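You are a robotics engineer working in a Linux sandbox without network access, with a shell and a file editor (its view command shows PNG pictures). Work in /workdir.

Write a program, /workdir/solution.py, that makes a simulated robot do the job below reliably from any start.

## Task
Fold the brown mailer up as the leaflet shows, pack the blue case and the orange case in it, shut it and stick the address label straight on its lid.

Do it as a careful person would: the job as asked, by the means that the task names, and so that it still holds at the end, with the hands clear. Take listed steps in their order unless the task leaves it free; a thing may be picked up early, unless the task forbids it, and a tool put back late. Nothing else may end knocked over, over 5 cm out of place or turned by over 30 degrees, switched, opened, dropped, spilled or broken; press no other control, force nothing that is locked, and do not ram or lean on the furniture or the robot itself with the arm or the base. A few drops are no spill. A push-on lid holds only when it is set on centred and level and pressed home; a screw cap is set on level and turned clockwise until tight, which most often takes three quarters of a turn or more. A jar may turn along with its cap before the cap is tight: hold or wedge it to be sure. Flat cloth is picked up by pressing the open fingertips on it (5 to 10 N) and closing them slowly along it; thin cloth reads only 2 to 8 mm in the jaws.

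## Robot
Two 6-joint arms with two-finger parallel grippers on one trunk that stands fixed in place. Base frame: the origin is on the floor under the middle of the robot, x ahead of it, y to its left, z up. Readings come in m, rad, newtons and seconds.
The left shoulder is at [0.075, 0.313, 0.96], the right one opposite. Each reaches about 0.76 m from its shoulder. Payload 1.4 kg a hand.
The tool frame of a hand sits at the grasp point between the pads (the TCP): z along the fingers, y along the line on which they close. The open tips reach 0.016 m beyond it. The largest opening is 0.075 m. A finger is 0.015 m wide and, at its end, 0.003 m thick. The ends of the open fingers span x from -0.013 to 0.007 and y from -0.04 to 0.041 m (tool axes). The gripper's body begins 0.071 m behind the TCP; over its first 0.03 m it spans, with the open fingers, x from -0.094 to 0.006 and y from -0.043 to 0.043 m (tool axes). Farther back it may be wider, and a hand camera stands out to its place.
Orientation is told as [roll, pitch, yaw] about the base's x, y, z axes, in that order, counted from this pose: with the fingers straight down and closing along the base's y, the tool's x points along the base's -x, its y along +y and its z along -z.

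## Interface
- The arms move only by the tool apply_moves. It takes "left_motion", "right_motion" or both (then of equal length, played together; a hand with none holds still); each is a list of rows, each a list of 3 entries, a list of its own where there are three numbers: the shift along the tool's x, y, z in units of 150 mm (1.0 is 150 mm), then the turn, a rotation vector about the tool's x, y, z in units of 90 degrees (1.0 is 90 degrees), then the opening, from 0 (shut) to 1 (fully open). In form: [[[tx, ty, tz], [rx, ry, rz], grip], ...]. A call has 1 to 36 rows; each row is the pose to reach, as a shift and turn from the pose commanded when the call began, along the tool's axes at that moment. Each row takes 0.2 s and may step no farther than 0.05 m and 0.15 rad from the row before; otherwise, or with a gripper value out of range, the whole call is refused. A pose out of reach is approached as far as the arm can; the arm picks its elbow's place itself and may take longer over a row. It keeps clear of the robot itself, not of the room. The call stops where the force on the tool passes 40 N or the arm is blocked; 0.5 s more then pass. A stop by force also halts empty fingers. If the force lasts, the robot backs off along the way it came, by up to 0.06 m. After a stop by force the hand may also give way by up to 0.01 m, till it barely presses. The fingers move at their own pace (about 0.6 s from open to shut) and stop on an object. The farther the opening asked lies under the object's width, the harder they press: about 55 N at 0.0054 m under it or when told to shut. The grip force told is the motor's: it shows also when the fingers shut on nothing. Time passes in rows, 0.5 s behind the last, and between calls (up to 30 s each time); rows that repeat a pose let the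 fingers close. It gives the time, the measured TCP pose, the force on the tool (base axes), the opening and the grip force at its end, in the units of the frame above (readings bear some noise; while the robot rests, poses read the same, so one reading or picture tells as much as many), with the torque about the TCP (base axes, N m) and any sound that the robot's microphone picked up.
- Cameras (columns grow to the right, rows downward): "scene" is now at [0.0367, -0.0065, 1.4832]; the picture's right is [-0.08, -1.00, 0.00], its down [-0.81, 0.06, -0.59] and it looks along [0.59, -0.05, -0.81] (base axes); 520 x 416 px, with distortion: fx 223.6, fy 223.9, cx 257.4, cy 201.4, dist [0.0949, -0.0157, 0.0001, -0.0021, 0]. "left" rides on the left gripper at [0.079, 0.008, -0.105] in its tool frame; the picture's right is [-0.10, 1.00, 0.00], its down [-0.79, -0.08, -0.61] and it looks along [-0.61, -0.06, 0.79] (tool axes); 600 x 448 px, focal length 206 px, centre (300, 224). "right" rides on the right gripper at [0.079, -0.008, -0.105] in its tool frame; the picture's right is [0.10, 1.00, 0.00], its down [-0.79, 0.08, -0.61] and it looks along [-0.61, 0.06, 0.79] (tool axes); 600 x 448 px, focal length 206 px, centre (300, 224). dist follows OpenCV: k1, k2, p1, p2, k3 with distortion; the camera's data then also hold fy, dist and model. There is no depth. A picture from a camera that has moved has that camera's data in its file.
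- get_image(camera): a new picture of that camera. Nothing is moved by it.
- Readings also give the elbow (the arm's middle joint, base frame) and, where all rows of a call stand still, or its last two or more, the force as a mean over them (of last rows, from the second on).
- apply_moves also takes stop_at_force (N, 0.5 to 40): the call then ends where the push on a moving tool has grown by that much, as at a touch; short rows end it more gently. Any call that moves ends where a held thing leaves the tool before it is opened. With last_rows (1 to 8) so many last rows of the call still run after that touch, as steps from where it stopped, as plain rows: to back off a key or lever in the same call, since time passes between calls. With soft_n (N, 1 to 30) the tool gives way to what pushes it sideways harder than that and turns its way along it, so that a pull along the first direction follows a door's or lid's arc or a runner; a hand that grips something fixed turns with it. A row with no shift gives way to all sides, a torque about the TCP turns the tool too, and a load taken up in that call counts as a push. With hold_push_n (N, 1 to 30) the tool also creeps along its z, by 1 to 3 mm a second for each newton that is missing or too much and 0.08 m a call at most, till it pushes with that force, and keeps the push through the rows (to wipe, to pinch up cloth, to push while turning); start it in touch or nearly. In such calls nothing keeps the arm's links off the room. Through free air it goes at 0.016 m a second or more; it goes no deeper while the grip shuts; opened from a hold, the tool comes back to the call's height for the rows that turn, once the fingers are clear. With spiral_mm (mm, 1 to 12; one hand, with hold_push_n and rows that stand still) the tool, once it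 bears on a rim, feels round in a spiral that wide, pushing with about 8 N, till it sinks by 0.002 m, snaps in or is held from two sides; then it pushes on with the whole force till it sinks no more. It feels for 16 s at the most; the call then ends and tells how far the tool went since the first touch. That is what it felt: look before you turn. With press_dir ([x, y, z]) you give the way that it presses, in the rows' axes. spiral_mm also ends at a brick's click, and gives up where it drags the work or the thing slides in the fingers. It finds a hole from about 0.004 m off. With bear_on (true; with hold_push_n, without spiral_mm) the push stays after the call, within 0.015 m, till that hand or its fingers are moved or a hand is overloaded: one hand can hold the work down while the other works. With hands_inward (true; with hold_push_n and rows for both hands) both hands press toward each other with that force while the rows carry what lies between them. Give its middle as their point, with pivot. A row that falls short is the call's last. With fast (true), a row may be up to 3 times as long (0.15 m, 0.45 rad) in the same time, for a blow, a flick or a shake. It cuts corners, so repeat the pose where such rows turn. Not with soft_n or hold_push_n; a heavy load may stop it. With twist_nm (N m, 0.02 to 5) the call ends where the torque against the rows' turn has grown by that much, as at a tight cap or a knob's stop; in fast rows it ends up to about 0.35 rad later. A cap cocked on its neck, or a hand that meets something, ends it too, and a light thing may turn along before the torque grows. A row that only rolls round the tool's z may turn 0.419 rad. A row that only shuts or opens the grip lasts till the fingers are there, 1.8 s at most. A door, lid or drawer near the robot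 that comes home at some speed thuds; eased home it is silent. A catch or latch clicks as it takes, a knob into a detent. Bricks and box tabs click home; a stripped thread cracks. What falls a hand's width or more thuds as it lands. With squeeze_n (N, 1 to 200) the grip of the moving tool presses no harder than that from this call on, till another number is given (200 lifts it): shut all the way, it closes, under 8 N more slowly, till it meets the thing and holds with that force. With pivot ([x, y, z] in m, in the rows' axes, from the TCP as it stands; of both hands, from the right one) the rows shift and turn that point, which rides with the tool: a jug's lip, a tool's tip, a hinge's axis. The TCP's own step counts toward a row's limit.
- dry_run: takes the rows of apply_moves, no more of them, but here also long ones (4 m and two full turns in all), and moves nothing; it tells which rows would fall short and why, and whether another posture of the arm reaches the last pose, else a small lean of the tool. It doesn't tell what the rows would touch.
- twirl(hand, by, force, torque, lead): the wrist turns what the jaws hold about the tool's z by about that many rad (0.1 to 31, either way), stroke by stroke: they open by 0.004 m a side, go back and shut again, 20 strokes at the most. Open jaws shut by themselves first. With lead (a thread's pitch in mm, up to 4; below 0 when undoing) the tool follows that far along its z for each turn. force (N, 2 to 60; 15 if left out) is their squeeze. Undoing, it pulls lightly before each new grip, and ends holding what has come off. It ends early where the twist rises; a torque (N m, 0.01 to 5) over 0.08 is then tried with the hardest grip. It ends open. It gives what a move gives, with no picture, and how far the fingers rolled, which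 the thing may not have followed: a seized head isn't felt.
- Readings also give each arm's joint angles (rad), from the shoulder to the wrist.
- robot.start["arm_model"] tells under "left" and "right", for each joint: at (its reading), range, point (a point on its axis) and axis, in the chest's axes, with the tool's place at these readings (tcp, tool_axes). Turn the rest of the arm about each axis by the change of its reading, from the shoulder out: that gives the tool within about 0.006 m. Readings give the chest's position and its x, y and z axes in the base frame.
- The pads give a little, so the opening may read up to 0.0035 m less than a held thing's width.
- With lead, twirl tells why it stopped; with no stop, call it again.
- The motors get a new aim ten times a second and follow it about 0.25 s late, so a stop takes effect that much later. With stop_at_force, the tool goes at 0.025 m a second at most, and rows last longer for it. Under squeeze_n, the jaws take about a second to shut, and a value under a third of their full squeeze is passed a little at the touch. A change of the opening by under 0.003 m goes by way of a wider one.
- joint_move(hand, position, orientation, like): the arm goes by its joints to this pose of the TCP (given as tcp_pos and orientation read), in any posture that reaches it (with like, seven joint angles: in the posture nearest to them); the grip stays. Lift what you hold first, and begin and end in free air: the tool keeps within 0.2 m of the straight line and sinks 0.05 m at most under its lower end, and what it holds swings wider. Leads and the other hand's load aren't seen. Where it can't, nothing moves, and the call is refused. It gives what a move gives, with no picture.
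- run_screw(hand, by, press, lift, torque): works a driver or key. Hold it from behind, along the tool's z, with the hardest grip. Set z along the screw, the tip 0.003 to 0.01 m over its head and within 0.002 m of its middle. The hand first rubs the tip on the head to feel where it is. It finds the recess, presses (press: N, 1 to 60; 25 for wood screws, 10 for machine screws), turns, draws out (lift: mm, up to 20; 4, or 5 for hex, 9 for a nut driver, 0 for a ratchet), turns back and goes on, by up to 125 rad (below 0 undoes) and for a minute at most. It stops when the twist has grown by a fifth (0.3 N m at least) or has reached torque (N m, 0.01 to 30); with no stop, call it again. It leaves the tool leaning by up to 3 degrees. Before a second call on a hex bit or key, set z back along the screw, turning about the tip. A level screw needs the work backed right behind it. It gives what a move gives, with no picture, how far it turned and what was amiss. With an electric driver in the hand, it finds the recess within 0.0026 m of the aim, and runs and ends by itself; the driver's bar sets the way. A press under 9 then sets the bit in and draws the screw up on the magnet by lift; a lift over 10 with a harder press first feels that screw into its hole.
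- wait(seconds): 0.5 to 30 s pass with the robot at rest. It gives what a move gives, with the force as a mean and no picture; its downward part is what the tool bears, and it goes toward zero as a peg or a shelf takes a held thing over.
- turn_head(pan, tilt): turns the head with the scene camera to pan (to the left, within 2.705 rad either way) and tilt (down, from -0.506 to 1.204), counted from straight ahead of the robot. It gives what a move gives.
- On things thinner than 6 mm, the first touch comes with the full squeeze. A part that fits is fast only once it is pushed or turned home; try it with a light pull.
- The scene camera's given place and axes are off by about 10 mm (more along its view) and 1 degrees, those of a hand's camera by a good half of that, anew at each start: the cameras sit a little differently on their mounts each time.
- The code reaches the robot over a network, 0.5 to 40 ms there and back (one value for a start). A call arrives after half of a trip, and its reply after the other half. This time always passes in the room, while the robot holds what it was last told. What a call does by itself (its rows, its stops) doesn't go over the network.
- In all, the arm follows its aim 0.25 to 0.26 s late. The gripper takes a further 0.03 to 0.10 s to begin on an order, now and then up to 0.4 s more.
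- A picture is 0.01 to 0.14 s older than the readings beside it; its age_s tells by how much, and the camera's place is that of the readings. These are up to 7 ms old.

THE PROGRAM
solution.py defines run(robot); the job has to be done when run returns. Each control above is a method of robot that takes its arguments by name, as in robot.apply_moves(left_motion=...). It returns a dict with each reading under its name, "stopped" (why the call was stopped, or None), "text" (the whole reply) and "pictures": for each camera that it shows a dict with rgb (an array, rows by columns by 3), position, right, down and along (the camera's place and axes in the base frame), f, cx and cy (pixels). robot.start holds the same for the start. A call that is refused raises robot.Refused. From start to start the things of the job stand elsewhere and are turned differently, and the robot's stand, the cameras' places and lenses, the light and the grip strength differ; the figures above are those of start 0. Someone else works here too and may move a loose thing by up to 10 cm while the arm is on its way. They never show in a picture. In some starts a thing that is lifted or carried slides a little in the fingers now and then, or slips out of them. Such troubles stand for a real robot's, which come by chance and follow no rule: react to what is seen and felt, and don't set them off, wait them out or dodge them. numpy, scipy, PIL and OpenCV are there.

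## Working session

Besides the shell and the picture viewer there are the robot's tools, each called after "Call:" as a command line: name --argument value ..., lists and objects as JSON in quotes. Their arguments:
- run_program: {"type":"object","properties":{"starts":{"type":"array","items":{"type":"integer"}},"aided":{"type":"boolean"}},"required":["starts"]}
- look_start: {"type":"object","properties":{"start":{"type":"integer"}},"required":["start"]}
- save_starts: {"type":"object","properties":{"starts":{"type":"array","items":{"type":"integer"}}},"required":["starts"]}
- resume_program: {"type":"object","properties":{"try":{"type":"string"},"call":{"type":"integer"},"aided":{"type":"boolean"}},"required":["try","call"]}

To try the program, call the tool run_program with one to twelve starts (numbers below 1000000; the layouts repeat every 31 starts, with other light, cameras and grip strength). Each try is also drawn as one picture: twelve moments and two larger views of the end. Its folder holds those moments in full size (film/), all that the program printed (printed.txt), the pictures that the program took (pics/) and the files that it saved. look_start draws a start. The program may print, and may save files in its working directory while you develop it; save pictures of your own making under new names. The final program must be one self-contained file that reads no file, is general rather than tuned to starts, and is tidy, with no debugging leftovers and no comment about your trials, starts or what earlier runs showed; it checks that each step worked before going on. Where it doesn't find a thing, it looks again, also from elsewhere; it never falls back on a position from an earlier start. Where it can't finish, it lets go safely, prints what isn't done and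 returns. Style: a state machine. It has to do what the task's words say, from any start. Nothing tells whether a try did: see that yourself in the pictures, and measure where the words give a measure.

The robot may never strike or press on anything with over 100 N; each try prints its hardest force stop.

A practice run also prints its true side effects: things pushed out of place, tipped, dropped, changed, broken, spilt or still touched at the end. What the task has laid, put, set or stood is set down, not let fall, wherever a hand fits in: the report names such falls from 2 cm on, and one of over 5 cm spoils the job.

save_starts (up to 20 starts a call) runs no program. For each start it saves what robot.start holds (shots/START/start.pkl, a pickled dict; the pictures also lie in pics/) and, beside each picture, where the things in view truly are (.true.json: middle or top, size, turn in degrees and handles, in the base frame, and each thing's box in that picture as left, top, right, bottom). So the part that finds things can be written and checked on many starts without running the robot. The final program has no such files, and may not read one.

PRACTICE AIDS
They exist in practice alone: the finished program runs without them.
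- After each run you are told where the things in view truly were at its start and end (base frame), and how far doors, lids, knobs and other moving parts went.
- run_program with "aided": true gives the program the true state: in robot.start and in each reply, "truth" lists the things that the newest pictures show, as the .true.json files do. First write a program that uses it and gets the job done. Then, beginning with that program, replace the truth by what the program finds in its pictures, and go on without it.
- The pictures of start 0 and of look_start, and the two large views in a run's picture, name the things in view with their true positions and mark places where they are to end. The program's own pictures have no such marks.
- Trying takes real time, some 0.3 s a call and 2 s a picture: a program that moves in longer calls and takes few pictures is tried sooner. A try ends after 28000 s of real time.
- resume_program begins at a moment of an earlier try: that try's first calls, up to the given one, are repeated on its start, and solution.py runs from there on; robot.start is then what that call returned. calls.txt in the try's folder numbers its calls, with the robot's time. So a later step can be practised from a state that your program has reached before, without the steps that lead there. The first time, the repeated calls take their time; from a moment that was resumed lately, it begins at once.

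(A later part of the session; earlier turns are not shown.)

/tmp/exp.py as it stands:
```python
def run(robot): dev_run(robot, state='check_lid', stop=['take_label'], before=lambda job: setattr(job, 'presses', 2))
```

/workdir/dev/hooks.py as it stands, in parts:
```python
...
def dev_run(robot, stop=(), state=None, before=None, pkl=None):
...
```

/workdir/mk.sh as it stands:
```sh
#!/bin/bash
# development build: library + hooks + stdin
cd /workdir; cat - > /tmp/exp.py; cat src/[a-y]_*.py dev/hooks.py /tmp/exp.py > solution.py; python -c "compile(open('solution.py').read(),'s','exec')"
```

```bash
cd /workdir && cat dev/hooks.py && cat l && cat src/i_skills.py
```

```text
# ---- development hooks
import pickle, time, os, traceback
np.set_printoptions(precision=1, suppress=True, linewidth=250)
LOG = open('log.txt', 'a')
TRUTH, CLOCK, VIEWS = {}, [0.0], []
def true_state(name):
    t = TRUTH.get(name)
    return t and dict(x=t['centre'][0], y=t['centre'][1], yaw=t['yaw'])
def true_folds():
    return {n[13:].replace('wall top','top').replace(' wall','').replace('lid wing','wing').replace('tuck ',''): t['now'] for n, t in TRUTH.items() if 'now' in t and 'mailer' in n}
short = lambda n: ''.join(w[0] for w in n.split()) if ' ' in n else n
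def show(a):
    if isinstance(a, Fit): return '%s n%d/%.2f' % (show(a.thing), a.count, a.share) + ' sd ' + ' '.join('%.1f' % (v * (1000 if k in 'xyz' else 1)) for k, v in a.spread.items())
    if isinstance(a, Thing): return '<' + ' '.join('%s %.0f' % (short(k), v * (1000 if k in ('x', 'y', 'z') else 1)) for k, v in a.state.items() if not isinstance(a, Mailer) or k in ('x', 'y', 'z', 'yaw', 'roll', 'pitch', 'plate', 'front', 'back', 'lid', 'flap')) + '>'
    if isinstance(a, float): return '%.3f' % a
    return str(a).replace('array', '').replace('\n', '')
def note(*a): print('%4.0f' % CLOCK[0], *map(show, a), file=LOG, flush=True)
def dev_truth(reply):
    if 'truth' in reply: TRUTH.update({t['name']: t for t in reply['truth']})
SEEN = {}
def dev_folds(force=False):
    out = []
    for k, v in sorted(true_folds().items()):
        if abs(v - SEEN.get(k, 0)) > (1.5 if k == 'back' else 2.5) or (force and abs(v) > 3): SEEN[k] = v; out.append('%s %.0f' % (short(k), v))
    return ' '.join(out)
def dev_off(m):
    t = TRUTH.get('brown mailer')
    if not t or not m: return ''
    R, c = m.frames['floor']; d = (np.array(t['centre']) - (c + R[:, 2] * .0012)) @ rot_z(m['yaw'] * DEG) * 1000
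    return 'm %.0f %.0f %.0f' % tuple(d) + (' %.0fd' % wrap(t['yaw'] - m['yaw'], 360) if t['tilt'] < 60 else '') + (' t%d' % t['tilt'] if t['tilt'] else '')
LAST = {}
def dev_reply(rig, reply):
    CLOCK[0] = reply.get('time', CLOCK[0]); dev_truth(reply); LAST['n'] = LAST.get('n', 0) + 1
    for l in reply['text'].split('\n'):
        if l and (':' not in l or any(k in l for k in ('reach', 'sound', 'heard', 'click', 'stop'))) and 'so far' not in l: note('   >>', l[:200])
def dev_moved(rig, paths, ok):
    names = [f.name for f in traceback.extract_stack() if f.name not in ('run', 'run_both', 'move', 'dev_moved', 'work', '<module>', '<lambda>')]
    m = getattr(rig, 'mailer', None); folds = dev_folds()
    if m and rig.bench:
        for h in paths:
            near = {k: round(v * 1000) for k, v in Space(rig[h], rig.obstacles()).gaps(rig[h].now).items() if v < 0.004 and k in rig.obstacles() and not (k in CASES and 'case' in ' '.join(names))}
            if near and not (names[-1] in ('take_label', 'shut') and h == 'right' and 'take_label' in names): note('  NEAR', names[-1], h, near)
    if not m or ('go' in names and not folds and ok) or 'calibrate' in names: return
    o = ['  .' + names[-1][:10]]
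    for h in paths:
        a = rig[h]; Z = rot_z(m['yaw'] * DEG); w = paths[h][-1]
        o.append('%s(%.0f %.0f %.0f) lag(%.0f %.0f %.0f) g%.1f' % (h[0], *((a.tip() - m.middle * [1, 1, 0] - EZ * TABLE) @ Z * 1000), *((a.tip() - w.tip) @ Z * 1000), a.gap * 1000))
    note(*o, folds, '|', dev_off(m))
def dev_fit(cell, fit, free, views=()):
    if views: dev_save('fit_%d' % views[0].number, dict(state=fit.thing.state, views=[v.number for v in views], free=free, start=cell.mailer.state))
    T = true_folds(); m = fit.thing
    note('  fit n%d/%.2f' % (fit.count, fit.share), dev_off(m), *['%s %.0f(%s)' % (short(k), m[k] * (1000 if k in 'xyz' else 1), '%.0f' % T[k] if k in T else '') for k in free or {} if k not in ('x', 'y', 'yaw')])
STOP = []
class Halt(Exception): pass
CALLS = [0]
class Counted:
    def __init__(s, robot): s._r = robot
    def __getattr__(s, name):
        f = getattr(s._r, name)
        if name in ('start', 'Refused'): return f
        def call(**k):
            CALLS[0] += 1; r = f(**k); CLOCK[0] = r.get('time', CLOCK[0]); return r
        return call
def dev_state(cell, state):
    note('STATE', state, '#%d' % CALLS[0], 'at', cell.mailer, dev_folds(True), 'cpu %.0f' % time.process_time())
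    dev_save('at_%s' % state + ('-%d' % CALLS[0]) * os.path.exists('at_%s.pkl' % state), freeze(cell.__dict__) | {'_time': CLOCK[0], '_call': CALLS[0]})
    if state in STOP: raise Halt()
def dev_run(robot, stop=(), state=None, before=None, pkl=None):
    import glob
    STOP.extend(stop); dev_truth(robot.start); robot = Counted(robot); t = robot.start.get('time', 0)
    if t > 0:
        for path in [pkl] if pkl else sorted(glob.glob('/workdir/runs/*/at_*.pkl'), key=os.path.getmtime, reverse=True):
            d = pickle.load(open(path, 'rb'))
            if pkl or abs(d['_time'] - t) < 0.16 and (not state or 'at_%s' % state in path): break
        else: note('NO STATE FOR', t); return
        job = object.__new__(Job); job.__dict__.update(getattr(Job, 'dev_defaults', {})); job.__dict__.update(thaw(d)); job.robot, job.reply = robot, robot.start; job.visits = Counter(job.visits)
        state = state or os.path.basename(path)[3:-4].split('-')[0]; CALLS[0] = d.get('_call', 0); CLOCK[0] = t; note('resumed', path)
        if pkl:
            job.take(robot.start)
            for a in job.arms.values(): a.resync(a.gap / OPENING); a.holds = 0.0
    else: job = Job(robot)
    try:
        if before: state = before(job) or state
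        job.work(*[state] * bool(state)); note('DONE', dev_folds(True))
    except Halt: note('HALT')
    except Exception as e: note('FAIL', repr(e)[:150], [(f.name, f.lineno) for f in traceback.extract_tb(e.__traceback__)][2:], dev_folds(True))
    return job
def dev_side(tag):
    T = true_folds(); a, b, c = (T.get('left ' + k, 0) for k in ('outer', 'top', 'inner'))
    note('  side', tag, '%.1f %.1f %.1f' % (a, b, c), 'end %.1f' % (55.2 * np.sin(a * DEG) + 6.5 * np.sin((a + b) * DEG) + 53.3 * np.sin((a + b + c) * DEG)))
def dev_view(cell, camera, view, reply):
    dev_truth(reply)
    if 'truth' in reply or True:
        v = dict(view.__dict__); v['rgb'] = cv2.imencode('.png', np.uint8(np.clip(view.rgb + .5, 0, 255)))[1]; v['open'] = cv2.imencode('.png', np.uint8(view.open))[1]
        n = len(VIEWS); VIEWS.append(camera); view.number = n
        with open('views.pkl', 'ab') as f: pickle.dump(dict(n=n, t=CLOCK[0], camera=camera, view=v, belief=cell.mailer and cell.mailer.state, truth=dict(TRUTH)), f)
def dev_save(name, data): pickle.dump(data, open(name + '.pkl', 'wb'))
def freeze(o):
    if isinstance(o, Thing): return ('thing', type(o).__name__, o.state)
    if isinstance(o, (Way, Arm, Bench)): return ('object', type(o).__name__, freeze(o.__dict__))
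    if isinstance(o, dict): return {k: freeze(v) for k, v in o.items() if k not in ('robot', 'reply')}
    if isinstance(o, list): return [freeze(v) for v in o]
    return o
def thaw(o):
    if isinstance(o, tuple) and o and isinstance(o[0], str) and o[0] == 'thing': return globals()[o[1]](**o[2])
    if isinstance(o, tuple) and o and isinstance(o[0], str) and o[0] == 'object':
        x = object.__new__(globals()[o[1]]); x.__dict__.update(thaw(o[2])); return x
    if isinstance(o, dict): return {k: thaw(v) for k, v in o.items()}
    if isinstance(o, list): return [thaw(v) for v in o]
    return o
def dev_keep(cell, name):
    dev_save(name, freeze(cell.__dict__)); note('kept', name, cell.reply['time'])
def compare(cell, tag=''):
    o = [tag]
    for name, t in (('brown mailer', cell.mailer), ('blue case', cell.cases.get('blue')), ('orange case', cell.cases.get('orange')), ('address label', cell.label)):
        s = true_state(name)
        if s and t: o.append('%s %.0f %.0f %.1f' % (name[:4], (t['x'] - s['x']) * 1e3, (t['y'] - s['y']) * 1e3, wrap(t['yaw'] - s['yaw'], 180)))
    note('belief-truth', *o)
def dev_trouble(job, e):
    note('TROUBLE', repr(e)[:150], [(f.name, f.lineno) for f in traceback.extract_tb(e.__traceback__)][1:], dev_folds(True))
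def dev_label():
    l, m = TRUTH.get('address label'), TRUTH.get('brown mailer')
    if l and m: note('true label', (np.array(l['centre']) - m['centre']) @ rot_z(m['yaw'] * DEG) * 1000, 'turn', wrap(l['yaw'] - m['yaw'], 180), 'tilt', l['tilt'], l['foot_top_z'])
Job.dev_defaults = dict(presses=0, clicked=False, visits=Counter())
#!/bin/bash
# usage: l [start] [tail n]
d=$(ls -d /workdir/runs/*_start${1:-*}|tail -1); echo $d
cat $d/log.txt | cut -c1-220 | tail -${2:-1000}


# ---------------------------------------------------------------- small skills that the steps share

class Moved(Trouble):
    """A thing isn't where it was a moment ago."""


def apart(a, b):
    """About how far the rim of a thing is from where it was."""
    return np.linalg.norm(a.middle - b.middle) + 0.1 * abs(wrap(a["yaw"] - b["yaw"], 360)) * DEG


class Skills(Layout):
    def fold(self, changes=None, **more):
        self.mailer = self.mailer.but(changes, **more)

    def measure(self, free=None, guesses=(), view=None):
        """Lay the mailer as it is believed to be onto a new picture, and keep the result if it fits.
        guesses holds, for each part that is in doubt, a list of the folds that it may have."""
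        for view in [view] if view else self.views(self.mailer.middle):
            fit = fit_mailer(self.mailer, view, LOOSE | (free or {}), guesses)
            dev_fit(self, fit, free, [view])  #DEV
            if fit.share >= 0.55 and fit.count >= 25:
                self.mailer = fit.thing
                return self.mailer
        raise Trouble("the mailer doesn't look as it should")

    def confirm(self, free=None):
        """Make sure that the mailer has stayed in its place while the hands came near."""
        before = self.mailer
        if apart(self.measure(free), before) > 0.012:
            raise Moved("the mailer has been moved")
        return self.mailer

    def best_axes(self, hand, scenes, touching, usual, tilts, drawback=lambda R: 0):
        """Axes for a closed hand whose tip is to follow some points: (mailer, point, way of the other hand) for each moment."""
        spaces = [self.space(hand, m, other) for m, _, other in scenes]

        def rooms(R):
            ways = [at_tip(point, R) for _, point, _ in scenes]
            for way, (m, _, _) in zip(ways, scenes):
                yield min(0.2 * self[hand].joint_margin(way), clearing(way, m, touching[0]) + 0.008)
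            for space, way in zip(spaces, ways):
                gaps = space.gaps(way)
                yield min(gap + 0.014 * (name in touching) for name, gap in gaps.items())
                yield 0.25 * min(gaps[name] for name in space.blocks)

        R, room = best_of([(0.003 * np.linalg.norm(R - usual) + drawback(R), R) for _, R in leanings(tilts)], rooms, 0.012)
        note("axes", hand, touching[0], "room %.0f off %.0f" % (room * 1000, np.linalg.norm(rotvec(usual.T @ R)) / DEG))  #DEV
        if room < -0.004:
            raise Trouble("the %s hand has no room at the %s" % (hand, touching[0]))
        return R

    def press_on(self, way, hand, force):
        """Come down on a waypoint gently from just above it, and bear on it."""
        self.run(hand, way.but(EZ * 0.01), way.but(EZ * 0.004), way, way.but(push=-2 * EZ), way.but(push=-force * EZ), step=0.008, ramp=3)
        excess = np.linalg.norm(self[hand].force) - 26
        note("press", force, self[hand].force)  #DEV
        if excess > 0:
            self.run(hand, way.but(push=-max(force - excess, 0.6 * force) * EZ))

    def ease(self, hand):
        """Take the push off a hand; gives its waypoint."""
        way = self[hand].goal.but(push=(0, 0, 0))
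        self.run(hand, way, ramp=5)
        return way

    def lift_off(self, hand, height=0.03):
        self.run(hand, self.ease(hand).but(EZ * height))

    def let_go(self, hand, grip, distance):
        way = self.ease(hand)
        self.run(hand, way.but(grip=grip), rest=1, squeeze_n=200)
        self.run(hand, way.back(distance, grip))

    def shut(self, hand, squeeze=200, way=None, between=(1.2, 4)):
        """Close the jaws. Tells whether they hold something whose width is between two figures (mm)."""
        arm = self[hand]
        self.run(hand, (way or arm.goal).but(grip=0), rest=2, squeeze_n=squeeze)
        for _ in range(5):
            if arm.squeeze < 10:
                self.run(hand, arm.goal, rest=2)
        arm.holds, arm.taken_at, arm.load = arm.gap * (between[0] < arm.gap * 1000 < between[1]), arm.goal, None
        return arm.holds > 0

    def lag(self, hand):
        """How far the fingertips are from where they were sent."""
        return np.linalg.norm(self[hand].tip() - self[hand].goal.tip)

    def withdraw(self, hand):
        """Let go and draw a hand back from the work, whatever it was doing."""
        arm = self[hand]
        if not self.parked(hand):
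            start = arm.now.but(grip=min(1.0, arm.gap / OPENING + 0.15 * (arm.gap > 0.001)))
            space = self.space(hand, but=("mailer",))
            ends = [start.back(back).but(EZ * up) for back, up in ((0.06, 0), (0.04, 0.03), (0, 0.05), (0.02, 0.01))]
            end = max(ends, key=lambda way: min(space.gap(way), 0.005))
            arm.holds = 0.0
            self.move({hand: [arm.now.but(grip=arm.goal.grip), start, start, end]}, step=0.02, ramp=5, squeeze_n=200)
            self.park(hand)

    def clear_hands(self):
        """Lower what the left hand has lifted to where it was taken from, and draw both hands back."""
        arm = self["left"]
        if arm.holds and arm.goal.p[2] > arm.taken_at.p[2] + 0.015:
            self.withdraw("right")
            far = np.linalg.norm((arm.goal.p - arm.taken_at.p)[:2]) > 0.02
            high = arm.goal.but(EZ * far * max(0, TABLE + 0.085 - arm.goal.tip[2]), push=(0, 0, 0))
            over = arm.taken_at.but(EZ * (high.tip - arm.taken_at.tip))
            self.move({"left": [high, *self.space("left").line(high, over), arm.taken_at]}, step=0.02)
        for hand in sorted(HANDS, key=lambda hand: self[hand].holds):
            self.withdraw(hand)

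    def follow(self, hand, steps, limit):
        """Lead a hand through (waypoint, panel axes) pairs, adding up to a limit the force that its lag shows to be missing.
        Tells whether it kept up."""
        extra = np.zeros(3)
        for way, Q in steps:
            self.run(hand, way.but(push=way.push + Q @ extra), step=0.015)
            if self.lag(hand) > 0.021:
                return False
            extra += 0.7 * Q.T @ self[hand].stiffness(way) @ (way.tip - self[hand].tip())
            extra *= min(1, limit / np.linalg.norm(extra))
        return self.lag(hand) < 0.012

    def overbend(self, hand, panel, spot, top, force, usual, tilts, other_states=(), counter=None):
        """Push a small panel round its crease with the closed fingertips, far enough for it to stay upright.
        With counter, the other hand pushes back at the end."""
        m = self.mailer

        def on(angle, m=m):
            point, Q = m.but({panel: angle}).on(panel, *spot, -4.5)
            return point + EZ * 0.006 * (angle < -20), Q

        angles = (-30, 0, 35, 70, 105, 135, top)
        scenes = [(state.but({panel: max(a, 0)}), on(a, state)[0], None) for state in (m, *other_states) for a in angles]

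        def fouling(R):
            """How ill the fingers' edges lie for pressing a wing flat: they must not come to bear on the lid."""
            straight, slanting = FINGER_EDGES @ R.T @ m.frames["lid"][0][:, 2]
            return 0.025 * (max(0, 0.1 - straight) + abs(slanting - 0.05))

        if "wing" in panel:
            R = self.best_axes(hand, scenes, (panel, "lid"), m.R @ usual, tilts, fouling)
        else:
            R = self.best_axes(hand, scenes, (panel,), m.R @ usual, tilts)

        def way(angle, share=0.0):
            point, Q = on(angle)
            return at_tip(point, R, push=Q[:, 2] * force * share)

        self.go(hand, way(-33))
        self.run(hand, way(-5), way(12, 0.8), way(30, 1), step=0.012)
        if not self.follow(hand, [(way(a, 1), on(a)[1]) for a in (60, 90, 120, 140, top, top)], limit=2):
            self.run(hand, self[hand].now.but(grip=0), way(20), way(20).back(0.03), step=0.015)
            raise Trouble("the %s is stuck" % panel)
        if counter:
            self.run_both({hand: way(top, 2.5), OTHER[hand]: counter}, ramp=1.2)
        self.wait(2)
        dev_moved(self, {}, True)  #DEV
        if counter:
            self.run_both({hand: way(top, 0.8), OTHER[hand]: counter.but(push=-3 * EZ)})
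        self.run(hand, way(130, 0.4), way(100), way(70), step=0.015)
        away = max((way(70).back(0.03), way(70).but(EZ * 0.03)), key=lambda way: min(self[hand].joint_margin(way), 0.05))
        self.run(hand, away, step=0.015)
        self.fold({panel: 90})

    def take_side(self):
        """Take hold of the finished left side with the left hand."""
        way = side_grip(self.mailer, "left", 0.45)
        self.go("left", way.back(0.075))
        self.confirm({"back": 3, "lid": 4, "flap": 8})
        way = side_grip(self.mailer, "left", 0.45)
        self.run("left", way, step=0.02)
        if not self.shut("left", 50, between=(5, 16)):
            raise Trouble("the left hand didn't get hold of the side wall")

    def carry_box(self, to):
        """Set the box down elsewhere with the left hand, which holds its side."""
        start = side_grip(self.mailer, "left")
        self.fold(x=to["x"], y=to["y"], yaw=to["yaw"])
        end = side_grip(self.mailer, "left")
        self.run("left", start, start.but(EZ * 0.012), end.but(EZ * 0.012), end, end.but(push=-4 * EZ), ramp=5, step=0.02)

    # ------------------------------------------------------------ the cases

    def spot_case(self, name):
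        """Find a case with the scene camera, and failing that with the left hand's from above the table."""
        case = self.find_case(name, self.look())
        if case is None:
            self.park()
            case = self.find_case(name, self.look())
        for x, y in ((0.35, 0.3), (0.45, 0.1)):
            if case is None:
                self.go("left", Way([x, y, 1.0], DOWN @ rot_y(-0.5), 1.0))
                case = self.find_case(name, self.look("left"))
        if case is None:
            raise Trouble("the %s case isn't to be seen" % name)
        self.cases[name] = case

    def case_hold(self, name, case, leans=CASE_LEANS):
        """The end (as the case named from it) and lean at which the left hand best takes a case, and the room that it has."""
        options = [(1e-4 * abs(forward - PACKING_LEAN), (case.but(yaw=case["yaw"] + turn), forward))
                   for turn in (0, 180) for forward in leans]
        hold, room = best_of(options, lambda hold: [self.case_room(name, hold[0], self.mailer, hold[1])], 0.015)
        return *hold, room

    def check_case(self, name, case):
        """See from close by where a case lies exactly."""
        seen = self.find_case(name, self.look("left"), (case["x"] - 0.03, case["x"] + 0.03), (case["y"] - 0.03, case["y"] + 0.03))
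        if seen is None:
            raise Moved("the %s case has been moved" % name)
        self.cases[name] = seen.but(yaw=case["yaw"] + wrap(seen["yaw"] - case["yaw"], 180))
        return self.cases[name]

    def pull_case(self, name):
        """Draw a case that is hard to take hold of to a better place, with both fingertips on its top."""
        case, space = self.cases[name], self.space("left", but=(name, "other arm"))
        home = np.degrees(np.arctan2(*(shoulder("left") - case.middle)[1::-1]))
        things, rim = self.obstacles([name]).values(), rim_points(self.mailer, 0.01)

        def way(place, R, up=0.0, push=(0, 0, 0)):
            return at_tip(place.at(0, 0, 17) + EZ * up, rot_z((place["yaw"] - case["yaw"]) * DEG) @ R, 0.42, push=push)

        def gaps(option):
            R, place = option
            yield space.gap(way(case, R)) - 0.002
            yield space.gap(way(case, R, 0.04)) - 0.002
            yield space.gap(way(place, R)) - 0.002
            for step in (case.toward(place, t) for t in (0.4, 0.7, 1)):
                yield min(step.distance(rim).min(), *(thing.distance(rim_points(step) - EZ * 0.006).min() for thing in things)) + 0.004
            yield place["x"] - self.bench.edge - 0.035
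            yield self.case_hold(name, place, CASE_LEANS[:3])[2] - 0.004

        axes = [(1e-4 * tilt, aim(lean(tilt, home + side), rot_z((home + side) * DEG)[:, 0])) for tilt in (25, 40, 55) for side in (0, -30, 30)]
        places = [(0.03 * far + 5e-5 * (abs(turn) + abs(side)), case.but(x=case["x"] + far * np.cos((home + side) * DEG), y=case["y"] + far * np.sin((home + side) * DEG), yaw=case["yaw"] + turn))
                  for far in (0.03, 0.06, 0.09, 0.13, 0.17) for side in (0, -35, 35, -70, 70) for turn in (0, -30, 30)]
        (R, place), room = best_of([(a + b, (R, place)) for a, R in axes for b, place in places], gaps, 0.01)
        note("pull", name, case, place, "room %.0f" % (room * 1000))  #DEV
        if room < -0.004:
            raise Trouble("the %s case is out of reach" % name)
        self.go("left", way(case, R, 0.04))
        seen = self.check_case(name, case)
        if apart(seen, case) > 0.025:
            return
        case, place = seen, place.but(yaw=seen["yaw"] + place["yaw"] - case["yaw"])
        self.press_on(way(case, R), "left", 6)
        drag = 2.7 * unit(place.middle - case.middle) - 6 * EZ
        self.run("left", *[way(case.toward(place, t), R, push=drag) for t in np.linspace(0, 1, 6)], step=0.015, rest=1)
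        self.run("left", way(place, R, push=-6 * EZ), way(place, R), way(place, R, 0.05))
        self.cases[name] = place
        self.cases[name] = self.find_case(name, self.look("left"), (place["x"] - 0.06, place["x"] + 0.06), (place["y"] - 0.06, place["y"] + 0.06)) or place

    def take_case(self, name, forward):
        """Close the left hand on a case; gives the case as it lay."""
        for _ in range(3):
            expected, _, room = self.case_hold(name, self.cases[name], [forward])
            if room < -0.006:
                raise Trouble("the left hand has no room at the %s case" % name)
            self.go("left", case_grip(expected, 0.9, forward).but(EZ * 0.05))
            case = self.check_case(name, expected)
            if apart(case, expected) < 0.02:
                break
        else:
            raise Moved("the %s case doesn't lie still" % name)
        self.run("left", case_grip(case, 0.9, forward), step=0.015)
        if not self.shut("left", 50, between=(38, 48)):
            raise Moved("the left hand missed the %s case" % name)
        arm, inside = self["left"], [case.at(x, y, 8) for x in (-14, 14) for y in np.linspace(-31, 31, 5)]
        arm.load = (inside - arm.goal.p) @ arm.goal.R
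        del self.cases[name]
        return case

    def move_case(self, name, balls, room):
        """Take a case out of some balls, if there is a place with more room than it has."""
        for _ in range(3):
            _, forward, reach = self.case_hold(name, self.cases[name])
            if reach > 0.004:
                break
            self.pull_case(name)
        place, better = self.parking_place(name, balls, forward)
        if better > room + 0.004:
            case = self.take_case(name, forward)
            end = case_grip(place, 0, forward)
            self.run("left", case_grip(case, 0, forward).but(EZ * 0.035, push=EZ), step=0.025)
            self.go("left", end.but(EZ * 0.035, push=EZ), margin=0.015)
            self.run("left", end.but(EZ * 0.006), end.but(push=-1.5 * EZ), step=0.01, rest=1)
            self.run("left", end.but(grip=0.9), rest=1, squeeze_n=200)
            self.run("left", end.but(EZ * 0.05, 0.9))
            self.cases[name] = place

    def pack_case(self, name, x):
        """Lay a case into the open box, x from its middle."""
        case = self.take_case(name, PACKING_LEAN)
        self.run("left", case_grip(case, 0).but(EZ * 0.035, push=EZ), step=0.025)
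        m = self.confirm({"back": 3, "lid": 3})

        def way(y, z, grip=0.0):
            return case_grip(Case(x=m.at(x, y, 0)[0], y=m.at(x, y, 0)[1], z=z / 1000, yaw=m["yaw"]), grip)

        self.go("left", way(-8, 82).but(push=EZ))
        self.run("left", way(6, 62), way(6, 40), way(4, 10), way(4, 3).but(push=-1.5 * EZ), step=0.012, rest=1)
        self.run("left", way(4, 3, 0.69), rest=1, squeeze_n=200)
        self.run("left", way(2, 30, 0.69), way(-8, 85, 0.69), step=0.02)

    def case_in_box(self, name, view):
        """Where a case lies flat on the floor of the box, in the box's own millimetres; None if it doesn't."""
        m = self.mailer
        start = Case(x=m["x"], y=m["y"], z=CARD, yaw=m["yaw"])
        rough, filled = search(view, start, view.evidence(name), range(-30, 31, 10), (m["x"] - 0.07, m["x"] + 0.07),
                               (m["y"] - 0.07, m["y"] + 0.07), height=0.015, step=0.003)
        x, y, _ = m.own(rough.middle)
        note("in box", name, "filled %.2f at %.0f %.0f %.0f" % (filled, x, y, wrap(rough["yaw"] - m["yaw"], 180))); compare(self)  #DEV
        return x if filled > 0.06 and abs(x) < 60 and abs(y) < 28 else None

    # ------------------------------------------------------------ sliding the flat blank

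    def slide_stroke(self, to, force=6):
        """Slide the blank to another place under one fingertip of each hand."""
        m = self.mailer
        spots = [(x * s, y) for s in (1, -1) for x, y in ((110, 0), (110, 30), (110, -30), (170, 0), (100, -75), (55, -75), (100, 75),
                                                          (50, 130), (50, 175), (95, 160), (40, 222), (55, 0))] + [(0, -70), (0, 222), (0, 150)]

        def way(hand, spot, t, z=3, down=0, drag=0):
            here, ahead = (blank_between(m, to, k).at(*spot, z) for k in (t, t + 0.01))
            return at_tip(here, aim(lean(20, SIDE[hand] * 135), -EX), push=down * (drag * unit(ahead - here + 1e-9) - EZ))

        def room(hand, spot):
            space, ways = self.space(hand, but=("mailer", "other arm")), [way(hand, spot, t) for t in (0, 0.5, 1)]
            return min(min(space.gap(w, ["table"]), w.tip[0] - self.bench.edge - 0.005) for w in ways)

        def spread(pair):
            return min(0.28, *((way("left", pair[0], t).p - way("right", pair[1], t).p)[1] for t in (0, 0.5, 1)))

        def ease(hand, spot):
            return min(0.25, *(self[hand].joint_margin(way(hand, spot, t)) for t in (0, 0.5, 1)))

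        usable = [{spot: ease(hand, spot) for spot in spots if room(hand, spot) > 0.012} for hand in HANDS]
        pair = max(((a, b) for a in usable[0] for b in usable[1]), default=None,
                   key=lambda pair: spread(pair) + 0.4 * (usable[0][pair[0]] + usable[1][pair[1]]))
        if pair is None or spread(pair) < 0.1:
            raise Trouble("the hands find no places on the blank to slide it by")
        chosen = dict(zip(HANDS, pair))
        for hand in sorted(HANDS, key=lambda h: SIDE[h] * (self[h].goal.p - way(h, chosen[h], 0).p)[1]):
            self.go(hand, way(hand, chosen[hand], 0, 35))
        m = self.confirm()
        n = int(max(np.linalg.norm(way(h, chosen[h], 1).p - way(h, chosen[h], 0).p) for h in HANDS) / 0.014) + 2
        self.run_both({h: [way(h, s, 0, 18), way(h, s, 0, 8), way(h, s, 0), way(h, s, 0, down=force)] for h, s in chosen.items()}, step=0.012)
        self.run_both({h: [way(h, s, t, down=force, drag=0.62) for t in np.linspace(0, 1, n)] for h, s in chosen.items()}, rest=1)
        self.run_both({h: [way(h, s, 1, down=force), way(h, s, 1), way(h, s, 1, 40)] for h, s in chosen.items()}, ramp=3)
        self.mailer = to
        self.measure({"x": 0.01, "y": 0.01, "yaw": 5})
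```

```bash
cd /workdir && cp -r src src_bak_0210 && ./mk.sh <<'E'
def run(robot): dev_run(robot)
E
```

```text
(no output)
```

Call:
run_program --starts '[61,62,63,64,65,66,67,68,69,70,71,72]' --aided true

```text
start 61: the program ran to its end; ended at 926 s after 500 calls; force stops 0; side effects: none; picture: runs/123_start61/film.png
truly, at the start (base frame, m): brown mailer middle [0.503, -0.011, 0.741], turned 149.0 degrees; blue case middle [0.395, 0.281, 0.748], turned -58.0 degrees; brown mailer inside top [0.501, -0.014, 0.743], turned 149.0 degrees; orange case middle [0.607, 0.144, 0.748], turned 39.0 degrees; address label middle [0.556, -0.344, 0.815], turned -59.0 degrees; brown mailer right inner wall middle [0.355, 0.077, 0.741], turned to -0.0 degrees (shut 90.0, open 0.0); brown mailer right wall top middle [0.381, 0.062, 0.741], turned to -0.0 degrees (shut 90.0, open 0.0); brown mailer right outer wall middle [0.407, 0.046, 0.741], turned to -0.0 degrees (shut 90.0, open 0.0); brown mailer right front ear middle [0.454, 0.106, 0.741], turned to -0.0 degrees (shut 90.0, open 0.0); brown mailer right lid wing middle [0.346, -0.095, 0.741], turned to 0.0 degrees (shut 90.0, open 0.0); brown mailer right back ear middle [0.377, -0.024, 0.741], turned to 0.0 degrees (shut 90.0, open 0.0); brown mailer tuck flap middle [0.389, -0.203, 0.741], turned to -0.0 degrees (shut 90.0, open 0.0); brown mailer lid middle [0.425, -0.142, 0.741], turned to -0.0 degrees (shut 90.0, open 0.0); brown mailer front wall middle [0.542, 0.055, 0.741], turned to 0.0 degrees (shut 90.0, open 0.0); brown mailer back wall middle [0.463, -0.077, 0.741], turned to -0.0 degrees (shut 90.0, open 0.0); brown mailer left lid wing middle [0.504, -0.189, 0.741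], turned to 0.0 degrees (shut 90.0, open 0.0)
truly, at the end (base frame, m): brown mailer middle [0.473, 0.087, 0.741], turned -79.0 degrees; address label middle [0.483, 0.07, 0.796], turned -79.0 degrees; yellow lead middle [0.363, 0.462, 0.743]; green lead middle [0.447, 0.462, 0.743]; yellow plug middle [0.34, 0.588, 0.747], turned 5.0 degrees; yellow plug middle [0.386, 0.588, 0.747], turned 1.0 degrees; green plug middle [0.424, 0.588, 0.747], turned 177.0 degrees; brown mailer left wall top middle [0.457, 0.166, 0.797], turned to 80.3 degrees (shut 90.0, open 0.0); brown mailer left front ear middle [0.425, 0.159, 0.771], turned to 89.8 degrees (shut 90.0, open 0.0); brown mailer left outer wall middle [0.456, 0.169, 0.769], turned to 89.6 degrees (shut 90.0, open 0.0); brown mailer left inner wall middle [0.458, 0.162, 0.771], turned to 98.8 degrees (shut 90.0, open 0.0); label feeder middle [0.598, -0.319, 0.777], turned -59.0 degrees; brown mailer lid middle [0.473, 0.087, 0.794], turned to 91.4 degrees (shut 90.0, open 0.0); brown mailer front wall middle [0.42, 0.076, 0.768], turned to 81.2 degrees (shut 90.0, open 0.0); brown mailer tuck flap middle [0.427, 0.078, 0.768], turned to 87.9 degrees (shut 90.0, open 0.0); green knurled adaptor middle [0.51, -0.725, 0.767], turned -90.0 degrees
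truly, parts that move: brown mailer right inner wall turns from 90 (shut) to 0 (open) degrees: -0 at the start, -0 to 111.4 on the way, 103.6 at the end; brown mailer right wall top turns from 90 (shut) to 0 (open) degrees: -0 at the start, -0.1 to 85.9 on the way, 75.4 at the end; brown mailer right outer wall turns from 90 (shut) to 0 (open) degrees: -0 at the start, -1.7 to 91.7 on the way, 89.7 at the end; brown mailer right front ear turns from 90 (shut) to 0 (open) degrees: -0 at the start, -0 to 159.4 on the way, 89.8 at the end; brown mailer right lid wing turns from 90 (shut) to 0 (open) degrees: 0 at the start, -0.1 to 172 on the way, 99.8 at the end; brown mailer right back ear turns from 90 (shut) to 0 (open) degrees: 0 at the start, -4.4 to 156.3 on the way, 89.4 at the end; brown mailer tuck flap turns from 90 (shut) to 0 (open) degrees: -0 at the start, -0 to 116.8 on the way, 87.9 at the end; brown mailer lid turns from 90 (shut) to 0 (open) degrees: -0 at the start, -1.6 to 91.6 on the way, 91.4 at the end

start 62: the program ran to its end; ended at 823 s after 463 calls; force stops 0; side effects: none; picture: runs/123_start62/film.png
truly, at the start (base frame, m): brown mailer middle [0.465, 0.047, 0.741], turned -126.0 degrees; blue case middle [0.493, 0.319, 0.748], turned 154.0 degrees; brown mailer inside top [0.468, 0.044, 0.743], turned -126.0 degrees; orange case middle [0.668, 0.281, 0.748], turned -102.0 degrees; yellow plug middle [0.39, 0.638, 0.747], turned 5.0 degrees; yellow lead middle [0.413, 0.512, 0.743]; brown mailer right inner wall middle [0.364, -0.093, 0.741], turned to -0.0 degrees (shut 90.0, open 0.0); brown mailer right front ear middle [0.344, 0.009, 0.741], turned to -0.0 degrees (shut 90.0, open 0.0); yellow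 plug middle [0.436, 0.638, 0.747], turned 1.0 degrees; brown mailer right wall top middle [0.382, -0.068, 0.741], turned to -0.0 degrees (shut 90.0, open 0.0); brown mailer right outer wall middle [0.4, -0.043, 0.741], turned to -0.0 degrees (shut 90.0, open 0.0); green plug middle [0.474, 0.638, 0.747], turned 177.0 degrees; green lead middle [0.497, 0.512, 0.743]; brown mailer right back ear middle [0.467, -0.08, 0.741], turned to 0.0 degrees (shut 90.0, open 0.0); brown mailer front wall middle [0.403, 0.092, 0.741], turned to 0.0 degrees (shut 90.0, open 0.0); green plug middle [0.52, 0.638, 0.747], turned 1.0 degrees
truly, at the end (base frame, m): brown mailer middle [0.462, 0.063, 0.741], turned -82.0 degrees; address label middle [0.467, 0.043, 0.796], turned -82.0 degrees; yellow lead middle [0.413, 0.512, 0.743]; green lead middle [0.497, 0.512, 0.743]; yellow plug middle [0.39, 0.638, 0.747], turned 5.0 degrees; yellow plug middle [0.436, 0.638, 0.747], turned 1.0 degrees; brown mailer left wall top middle [0.45, 0.142, 0.797], turned to 81.3 degrees (shut 90.0, open 0.0); brown mailer left front ear middle [0.419, 0.138, 0.77], turned to 89.8 degrees (shut 90.0, open 0.0); brown mailer left outer wall middle [0.45, 0.146, 0.769], turned to 89.5 degrees (shut 90.0, open 0.0); brown mailer left inner wall middle [0.451, 0.139, 0.771], turned to 97.8 degrees (shut 90.0, open 0.0); label feeder middle [0.585, -0.282, 0.777], turned -116.0 degrees; green knurled adaptor middle [0.56, -0.675, 0.767], turned -90.0 degrees; brown mailer lid middle [0.462, 0.063, 0.794], turned to 91.4 degrees (shut 90.0, open 0.0); brown mailer front wall middle [0.409, 0.055, 0.768], turned to 81.5 degrees (shut 90.0, open 0.0); brown mailer tuck flap middle [0.416, 0.056, 0.768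], turned to 87.9 degrees (shut 90.0, open 0.0)
truly, parts that move: brown mailer right inner wall turns from 90 (shut) to 0 (open) degrees: -0 at the start, -0 to 109.6 on the way, 99.1 at the end; brown mailer right front ear turns from 90 (shut) to 0 (open) degrees: -0 at the start, -0 to 156.1 on the way, 89.8 at the end; brown mailer right wall top turns from 90 (shut) to 0 (open) degrees: -0 at the start, -0.1 to 86.4 on the way, 80 at the end; brown mailer right outer wall turns from 90 (shut) to 0 (open) degrees: -0 at the start, -1.7 to 91.3 on the way, 89.6 at the end; brown mailer right back ear turns from 90 (shut) to 0 (open) degrees: 0 at the start, -4.8 to 161.1 on the way, 89.4 at the end; brown mailer front wall turns from 90 (shut) to 0 (open) degrees: 0 at the start, -3.3 to 86.9 on the way, 81.5 at the end; brown mailer left front ear turns from 90 (shut) to 0 (open) degrees: -0 at the start, -0.9 to 149.1 on the way, 89.8 at the end; brown mailer left inner wall turns from 90 (shut) to 0 (open) degrees: -0 at the start, -2.1 to 110.4 on the way, 97.8 at the end

start 63: the program ran to its end; ended at 841 s after 442 calls; force stops 0; side effects: none; picture: runs/123_start63/film.png
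truly, at the start (base frame, m): brown mailer middle [0.378, 0.051, 0.741], turned -121.0 degrees; blue case middle [0.606, 0.287, 0.748], turned -146.0 degrees; brown mailer inside top [0.381, 0.049, 0.743], turned -121.0 degrees; orange case middle [0.436, 0.377, 0.748], turned -43.0 degrees; address label middle [0.479, -0.222, 0.815], turned -105.0 degrees; brown mailer right front ear middle [0.261, 0.004, 0.741], turned to -0.0 degrees (shut 90.0, open 0.0); brown mailer right wall top middle [0.304, -0.07, 0.741], turned to -0.0 degrees (shut 90.0, open 0.0); brown mailer right outer wall middle [0.32, -0.044, 0.741], turned to -0.0 degrees (shut 90.0, open 0.0); brown mailer right inner wall middle [0.288, -0.096, 0.741], turned to -0.0 degrees (shut 90.0, open 0.0); brown mailer left front ear middle [0.367, 0.177, 0.741], turned to -0.0 degrees (shut 90.0, open 0.0); brown mailer right back ear middle [0.39, -0.075, 0.741], turned to 0.0 degrees (shut 90.0, open 0.0); brown mailer front wall middle [0.313, 0.091, 0.741], turned to 0.0 degrees (shut 90.0, open 0.0); brown mailer left outer wall middle [0.436, 0.146, 0.741], turned to -0.0 degrees (shut 90.0, open 0.0); brown mailer left wall top middle [0.452, 0.172, 0.741], turned to -0.0 degrees (shut 90.0, open 0.0); brown mailer left inner wall middle [0.468, 0.197, 0.741], turned to -0.0 degrees (shut 90.0, open 0.0); brown mailer back wall middle [0.444, 0.011, 0.741], turned to -0.0 degrees (shut 90.0, open 0.0)
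truly, at the end (base frame, m): brown mailer middle [0.444, 0.051, 0.741], turned -85.0 degrees; address label middle [0.448, 0.034, 0.796], turned -86.0 degrees; yellow lead middle [0.313, 0.562, 0.743]; green lead middle [0.397, 0.562, 0.743]; green knurled adaptor middle [0.46, -0.625, 0.767], turned -90.0 degrees; yellow plug middle [0.29, 0.688, 0.747], turned 5.0 degrees; yellow plug middle [0.336, 0.688, 0.747], turned 1.0 degrees; brown mailer left wall top middle [0.438, 0.131, 0.797], turned to 81.7 degrees (shut 90.0, open 0.0); label feeder middle [0.526, -0.234, 0.777], turned -105.0 degrees; green plug middle [0.374, 0.688, 0.747], turned 178.0 degrees; brown mailer left front ear middle [0.406, 0.128, 0.77], turned to 89.8 degrees (shut 90.0, open 0.0); brown mailer left outer wall middle [0.438, 0.134, 0.769], turned to 89.5 degrees (shut 90.0, open 0.0); green plug middle [0.42, 0.688, 0.747], turned 1.0 degrees; brown mailer left inner wall middle [0.438, 0.127, 0.771], turned to 97.5 degrees (shut 90.0, open 0.0); fittings board middle [0.55, -0.655, 0.748], turned -90.0 degrees; brown mailer lid middle [0.445, 0.051, 0.794], turned to 91.4 degrees (shut 90.0, open 0.0)
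truly, parts that move: brown mailer right front ear turns from 90 (shut) to 0 (open) degrees: -0 at the start, -0 to 157.4 on the way, 89.8 at the end; brown mailer right wall top turns from 90 (shut) to 0 (open) degrees: -0 at the start, -0 to 84.4 on the way, 79.1 at the end; brown mailer right outer wall turns from 90 (shut) to 0 (open) degrees: -0 at the start, -1.7 to 91.2 on the way, 89.6 at the end; brown mailer right inner wall turns from 90 (shut) to 0 (open) degrees: -0 at the start, -0 to 112 on the way, 100 at the end; brown mailer left front ear turns from 90 (shut) to 0 (open) degrees: -0 at the start, -0.9 to 151.1 on the way, 89.8 at the end; brown mailer right back ear turns from 90 (shut) to 0 (open) degrees: 0 at the start, -4.9 to 155.2 on the way, 89.4 at the end; brown mailer front wall turns from 90 (shut) to 0 (open) degrees: 0 at the start, -3.3 to 86.5 on the way, 81.5 at the end; brown mailer left outer wall turns from 90 (shut) to 0 (open) degrees: -0 at the start, -0 to 90.5 on the way, 89.5 at the end

start 64: the program ran to its end; ended at 834 s after 443 calls; force stops 0; side effects: none; picture: runs/123_start64/film.png
truly, at the start (base frame, m): brown mailer middle [0.382, 0.059, 0.741], turned -106.0 degrees; blue case middle [0.427, 0.284, 0.748], turned 76.0 degrees; brown mailer inside top [0.385, 0.058, 0.743], turned -106.0 degrees; orange case middle [0.24, 0.156, 0.748], turned -120.0 degrees; address label middle [0.509, -0.315, 0.815], turned -77.0 degrees; brown mailer left front ear middle [0.337, 0.178, 0.741], turned to -0.0 degrees (shut 90.0, open 0.0); brown mailer right front ear middle [0.281, -0.017, 0.741], turned to -0.0 degrees (shut 90.0, open 0.0); brown mailer left outer wall middle [0.413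, 0.166, 0.741], turned to -0.0 degrees (shut 90.0, open 0.0); brown mailer right wall top middle [0.342, -0.077, 0.741], turned to -0.0 degrees (shut 90.0, open 0.0); brown mailer left wall top middle [0.421, 0.195, 0.741], turned to -0.0 degrees (shut 90.0, open 0.0); brown mailer right inner wall middle [0.334, -0.106, 0.741], turned to -0.0 degrees (shut 90.0, open 0.0); brown mailer right outer wall middle [0.351, -0.047, 0.741], turned to -0.0 degrees (shut 90.0, open 0.0); brown mailer left inner wall middle [0.43, 0.224, 0.741], turned to -0.0 degrees (shut 90.0, open 0.0); brown mailer front wall middle [0.308, 0.081, 0.741], turned to 0.0 degrees (shut 90.0, open 0.0); brown mailer left back ear middle [0.482, 0.135, 0.741], turned to 0.0 degrees (shut 90.0, open 0.0); brown mailer right back ear middle [0.426, -0.059, 0.741], turned to 0.0 degrees (shut 90.0, open 0.0)
truly, at the end (base frame, m): brown mailer middle [0.451, 0.067, 0.741], turned -80.0 degrees; address label middle [0.46, 0.048, 0.796], turned -81.0 degrees; yellow lead middle [0.263, 0.462, 0.743]; green lead middle [0.347, 0.462, 0.743]; yellow plug middle [0.286, 0.588, 0.747], turned 1.0 degrees; green plug middle [0.324, 0.588, 0.747], turned 177.0 degrees; yellow plug middle [0.24, 0.588, 0.747], turned 5.0 degrees; green plug middle [0.37, 0.588, 0.747], turned 1.0 degrees; label feeder middle [0.556, -0.305, 0.777], turned -77.0 degrees; brown mailer left wall top middle [0.437, 0.146, 0.797], turned to 81.8 degrees (shut 90.0, open 0.0); brown mailer left front ear middle [0.405, 0.14, 0.77], turned to 89.8 degrees (shut 90.0, open 0.0); brown mailer left outer wall middle [0.436, 0.149, 0.769], turned to 89.5 degrees (shut 90.0, open 0.0); brown mailer left inner wall middle [0.438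, 0.142, 0.771], turned to 97.4 degrees (shut 90.0, open 0.0); green knurled adaptor middle [0.41, -0.725, 0.767], turned -90.0 degrees; brown mailer lid middle [0.451, 0.067, 0.794], turned to 91.4 degrees (shut 90.0, open 0.0); brown mailer front wall middle [0.398, 0.058, 0.768], turned to 81.5 degrees (shut 90.0, open 0.0)
truly, parts that move: brown mailer left front ear turns from 90 (shut) to 0 (open) degrees: -0 at the start, -1.1 to 153.6 on the way, 89.8 at the end; brown mailer right front ear turns from 90 (shut) to 0 (open) degrees: -0 at the start, -0 to 156.9 on the way, 89.8 at the end; brown mailer left outer wall turns from 90 (shut) to 0 (open) degrees: -0 at the start, -0 to 90.5 on the way, 89.5 at the end; brown mailer right wall top turns from 90 (shut) to 0 (open) degrees: -0 at the start, -0 to 86.5 on the way, 80.1 at the end; brown mailer left wall top turns from 90 (shut) to 0 (open) degrees: -0 at the start, -4.1 to 93 on the way, 81.8 at the end; brown mailer right inner wall turns from 90 (shut) to 0 (open) degrees: -0 at the start, -0 to 106.6 on the way, 99.1 at the end; brown mailer right outer wall turns from 90 (shut) to 0 (open) degrees: -0 at the start, -1.9 to 91.3 on the way, 89.6 at the end; brown mailer left inner wall turns from 90 (shut) to 0 (open) degrees: -0 at the start, -5.6 to 109.9 on the way, 97.4 at the end

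start 65: the program ran to its end; ended at 889 s after 478 calls; force stops 0; side effects: none; picture: runs/123_start65/film.png
truly, at the start (base frame, m): brown mailer middle [0.417, -0.071, 0.741], turned -56.0 degrees; blue case middle [0.37, 0.2, 0.748], turned -42.0 degrees; brown mailer inside top [0.421, -0.068, 0.743], turned -56.0 degrees; orange case middle [0.567, 0.16, 0.748], turned 106.0 degrees; address label middle [0.553, -0.394, 0.815], turned -61.0 degrees; brown mailer left inner wall middle [0.322, 0.072, 0.741], turned to -0.0 degrees (shut 90.0, open 0.0); brown mailer left wall top middle [0.338, 0.047, 0.741], turned to -0.0 degrees (shut 90.0, open 0.0); brown mailer front wall middle [0.354, -0.113, 0.741], turned to 0.0 degrees (shut 90.0, open 0.0); brown mailer left outer wall middle [0.356, 0.022, 0.741], turned to -0.0 degrees (shut 90.0, open 0.0); brown mailer right front ear middle [0.411, -0.197, 0.741], turned to -0.0 degrees (shut 90.0, open 0.0); brown mailer left back ear middle [0.424, 0.056, 0.741], turned to 0.0 degrees (shut 90.0, open 0.0); brown mailer left front ear middle [0.298, -0.028, 0.741], turned to -0.0 degrees (shut 90.0, open 0.0); brown mailer right outer wall middle [0.479, -0.163, 0.741], turned to -0.0 degrees (shut 90.0, open 0.0); brown mailer right wall top middle [0.496, -0.189, 0.741], turned to -0.0 degrees (shut 90.0, open 0.0); brown mailer left lid wing middle [0.493, 0.091, 0.741], turned to 0.0 degrees (shut 90.0, open 0.0); brown mailer right inner wall middle [0.513, -0.214, 0.741], turned to -0.0 degrees (shut 90.0, open 0.0)
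truly, at the end (base frame, m): brown mailer middle [0.47, 0.061, 0.741], turned -83.0 degrees; address label middle [0.476, 0.043, 0.796], turned -83.0 degrees; yellow lead middle [0.363, 0.412, 0.743]; yellow plug middle [0.34, 0.538, 0.747], turned 5.0 degrees; yellow plug middle [0.386, 0.538, 0.747], turned 1.0 degrees; green lead middle [0.447, 0.412, 0.743]; green plug middle [0.424, 0.538, 0.747], turned 177.0 degrees; green plug middle [0.47, 0.538, 0.747], turned 1.0 degrees; label feeder middle [0.595, -0.371, 0.777], turned -61.0 degrees; brown mailer left wall top middle [0.46, 0.141, 0.797], turned to 78.8 degrees (shut 90.0, open 0.0); brown mailer left front ear middle [0.428, 0.136, 0.77], turned to 89.8 degrees (shut 90.0, open 0.0); brown mailer left outer wall middle [0.46, 0.144, 0.769], turned to 89.6 degrees (shut 90.0, open 0.0); brown mailer left inner wall middle [0.461, 0.137, 0.771], turned to 100.3 degrees (shut 90.0, open 0.0); brown mailer lid middle [0.471, 0.061, 0.794], turned to 91.4 degrees (shut 90.0, open 0.0); brown mailer front wall middle [0.417, 0.054, 0.768], turned to 81.3 degrees (shut 90.0, open 0.0); brown mailer tuck flap middle [0.424, 0.055, 0.768], turned to 87.9 degrees (shut 90.0, open 0.0)
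truly, parts that move: brown mailer left inner wall turns from 90 (shut) to 0 (open) degrees: -0 at the start, -5.6 to 109.8 on the way, 100.3 at the end; brown mailer left wall top turns from 90 (shut) to 0 (open) degrees: -0 at the start, -3.8 to 91.4 on the way, 78.8 at the end; brown mailer front wall turns from 90 (shut) to 0 (open) degrees: 0 at the start, -0.1 to 85.3 on the way, 81.3 at the end; brown mailer left outer wall turns from 90 (shut) to 0 (open) degrees: -0 at the start, -0 to 90.5 on the way, 89.6 at the end; brown mailer right front ear turns from 90 (shut) to 0 (open) degrees: -0 at the start, -0 to 151.7 on the way, 89.8 at the end; brown mailer left back ear turns from 90 (shut) to 0 (open) degrees: 0 at the start, -6 to 156.5 on the way, 89.4 at the end; brown mailer left front ear turns from 90 (shut) to 0 (open) degrees: -0 at the start, -0.9 to 153.6 on the way, 89.8 at the end; brown mailer right outer wall turns from 90 (shut) to 0 (open) degrees: -0 at the start, -1.9 to 91.3 on the way, 89.6 at the end

start 66: the program ran to its end; ended at 824 s after 446 calls; force stops 1, the hardest at 40 N; side effects: none; picture: runs/123_start66/film.png
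truly, at the start (base frame, m): brown mailer middle [0.353, 0.104, 0.741], turned -111.0 degrees; blue case middle [0.312, 0.351, 0.748], turned -69.0 degrees; brown mailer inside top [0.356, 0.102, 0.743], turned -111.0 degrees; orange case middle [0.541, 0.278, 0.748], turned -74.0 degrees; address label middle [0.407, -0.263, 0.815], turned -56.0 degrees; brown mailer right wall top middle [0.302, -0.029, 0.741], turned to -0.0 degrees (shut 90.0, open 0.0); brown mailer right front ear middle [0.246, 0.036, 0.741], turned to -0.0 degrees (shut 90.0, open 0.0); brown mailer right outer wall middle [0.313, 0.0, 0.741], turned to -0.0 degrees (shut 90.0, open 0.0); brown mailer right inner wall middle [0.291, -0.057, 0.741], turned to -0.0 degrees (shut 90.0, open 0.0); brown mailer left front ear middle [0.318, 0.225, 0.741], turned to -0.0 degrees (shut 90.0, open 0.0); brown mailer right back ear middle [0.387, -0.018, 0.741], turned to 0.0 degrees (shut 90.0, open 0.0); brown mailer left inner wall middle [0.414, 0.264, 0.741], turned to -0.0 degrees (shut 90.0, open 0.0); brown mailer left wall top middle [0.403, 0.236, 0.741], turned to -0.0 degrees (shut 90.0, open 0.0); brown mailer front wall middle [0.281, 0.131, 0.741], turned to 0.0 degrees (shut 90.0, open 0.0); brown mailer left outer wall middle [0.392, 0.207, 0.741], turned to -0.0 degrees (shut 90.0, open 0.0); brown mailer back wall middle [0.425, 0.076, 0.741], turned to -0.0 degrees (shut 90.0, open 0.0)
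truly, at the end (base frame, m): brown mailer middle [0.444, 0.087, 0.741], turned -86.0 degrees; address label middle [0.448, 0.068, 0.796], turned -86.0 degrees; yellow lead middle [0.313, 0.562, 0.743]; green lead middle [0.397, 0.562, 0.743]; label feeder middle [0.446, -0.236, 0.777], turned -56.0 degrees; brown mailer left wall top middle [0.438, 0.167, 0.797], turned to 79.7 degrees (shut 90.0, open 0.0); green knurled adaptor middle [0.46, -0.625, 0.767], turned -90.0 degrees; brown mailer left front ear middle [0.406, 0.164, 0.77], turned to 89.8 degrees (shut 90.0, open 0.0); brown mailer left outer wall middle [0.438, 0.17, 0.769], turned to 89.6 degrees (shut 90.0, open 0.0); brown mailer left inner wall middle [0.438, 0.163, 0.771], turned to 99.4 degrees (shut 90.0, open 0.0); yellow plug middle [0.29, 0.688, 0.747], turned 5.0 degrees; yellow plug middle [0.336, 0.688, 0.747], turned 1.0 degrees; green plug middle [0.374, 0.688, 0.747], turned 178.0 degrees; green plug middle [0.42, 0.688, 0.747], turned 1.0 degrees; brown mailer lid middle [0.444, 0.087, 0.794], turned to 91.4 degrees (shut 90.0, open 0.0); brown mailer front wall middle [0.39, 0.083, 0.768], turned to 81.5 degrees (shut 90.0, open 0.0)
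truly, parts that move: brown mailer right wall top turns from 90 (shut) to 0 (open) degrees: -0 at the start, -0 to 83.1 on the way, 81.1 at the end; brown mailer right front ear turns from 90 (shut) to 0 (open) degrees: -0 at the start, -0.2 to 153.7 on the way, 89.8 at the end; brown mailer right outer wall turns from 90 (shut) to 0 (open) degrees: -0 at the start, -1.6 to 91.2 on the way, 89.5 at the end; brown mailer right inner wall turns from 90 (shut) to 0 (open) degrees: -0 at the start, -0 to 111.4 on the way, 98.1 at the end; brown mailer left front ear turns from 90 (shut) to 0 (open) degrees: -0 at the start, -0.9 to 158 on the way, 89.8 at the end; brown mailer right back ear turns from 90 (shut) to 0 (open) degrees: 0 at the start, -4.5 to 156.1 on the way, 89.4 at the end; brown mailer left inner wall turns from 90 (shut) to 0 (open) degrees: -0 at the start, -1.1 to 109.3 on the way, 99.4 at the end; brown mailer left wall top turns from 90 (shut) to 0 (open) degrees: -0 at the start, -0.9 to 91.1 on the way, 79.7 at the end

start 67: the program ran to its end; ended at 882 s after 477 calls; force stops 0; side effects: none; picture: runs/123_start67/film.png
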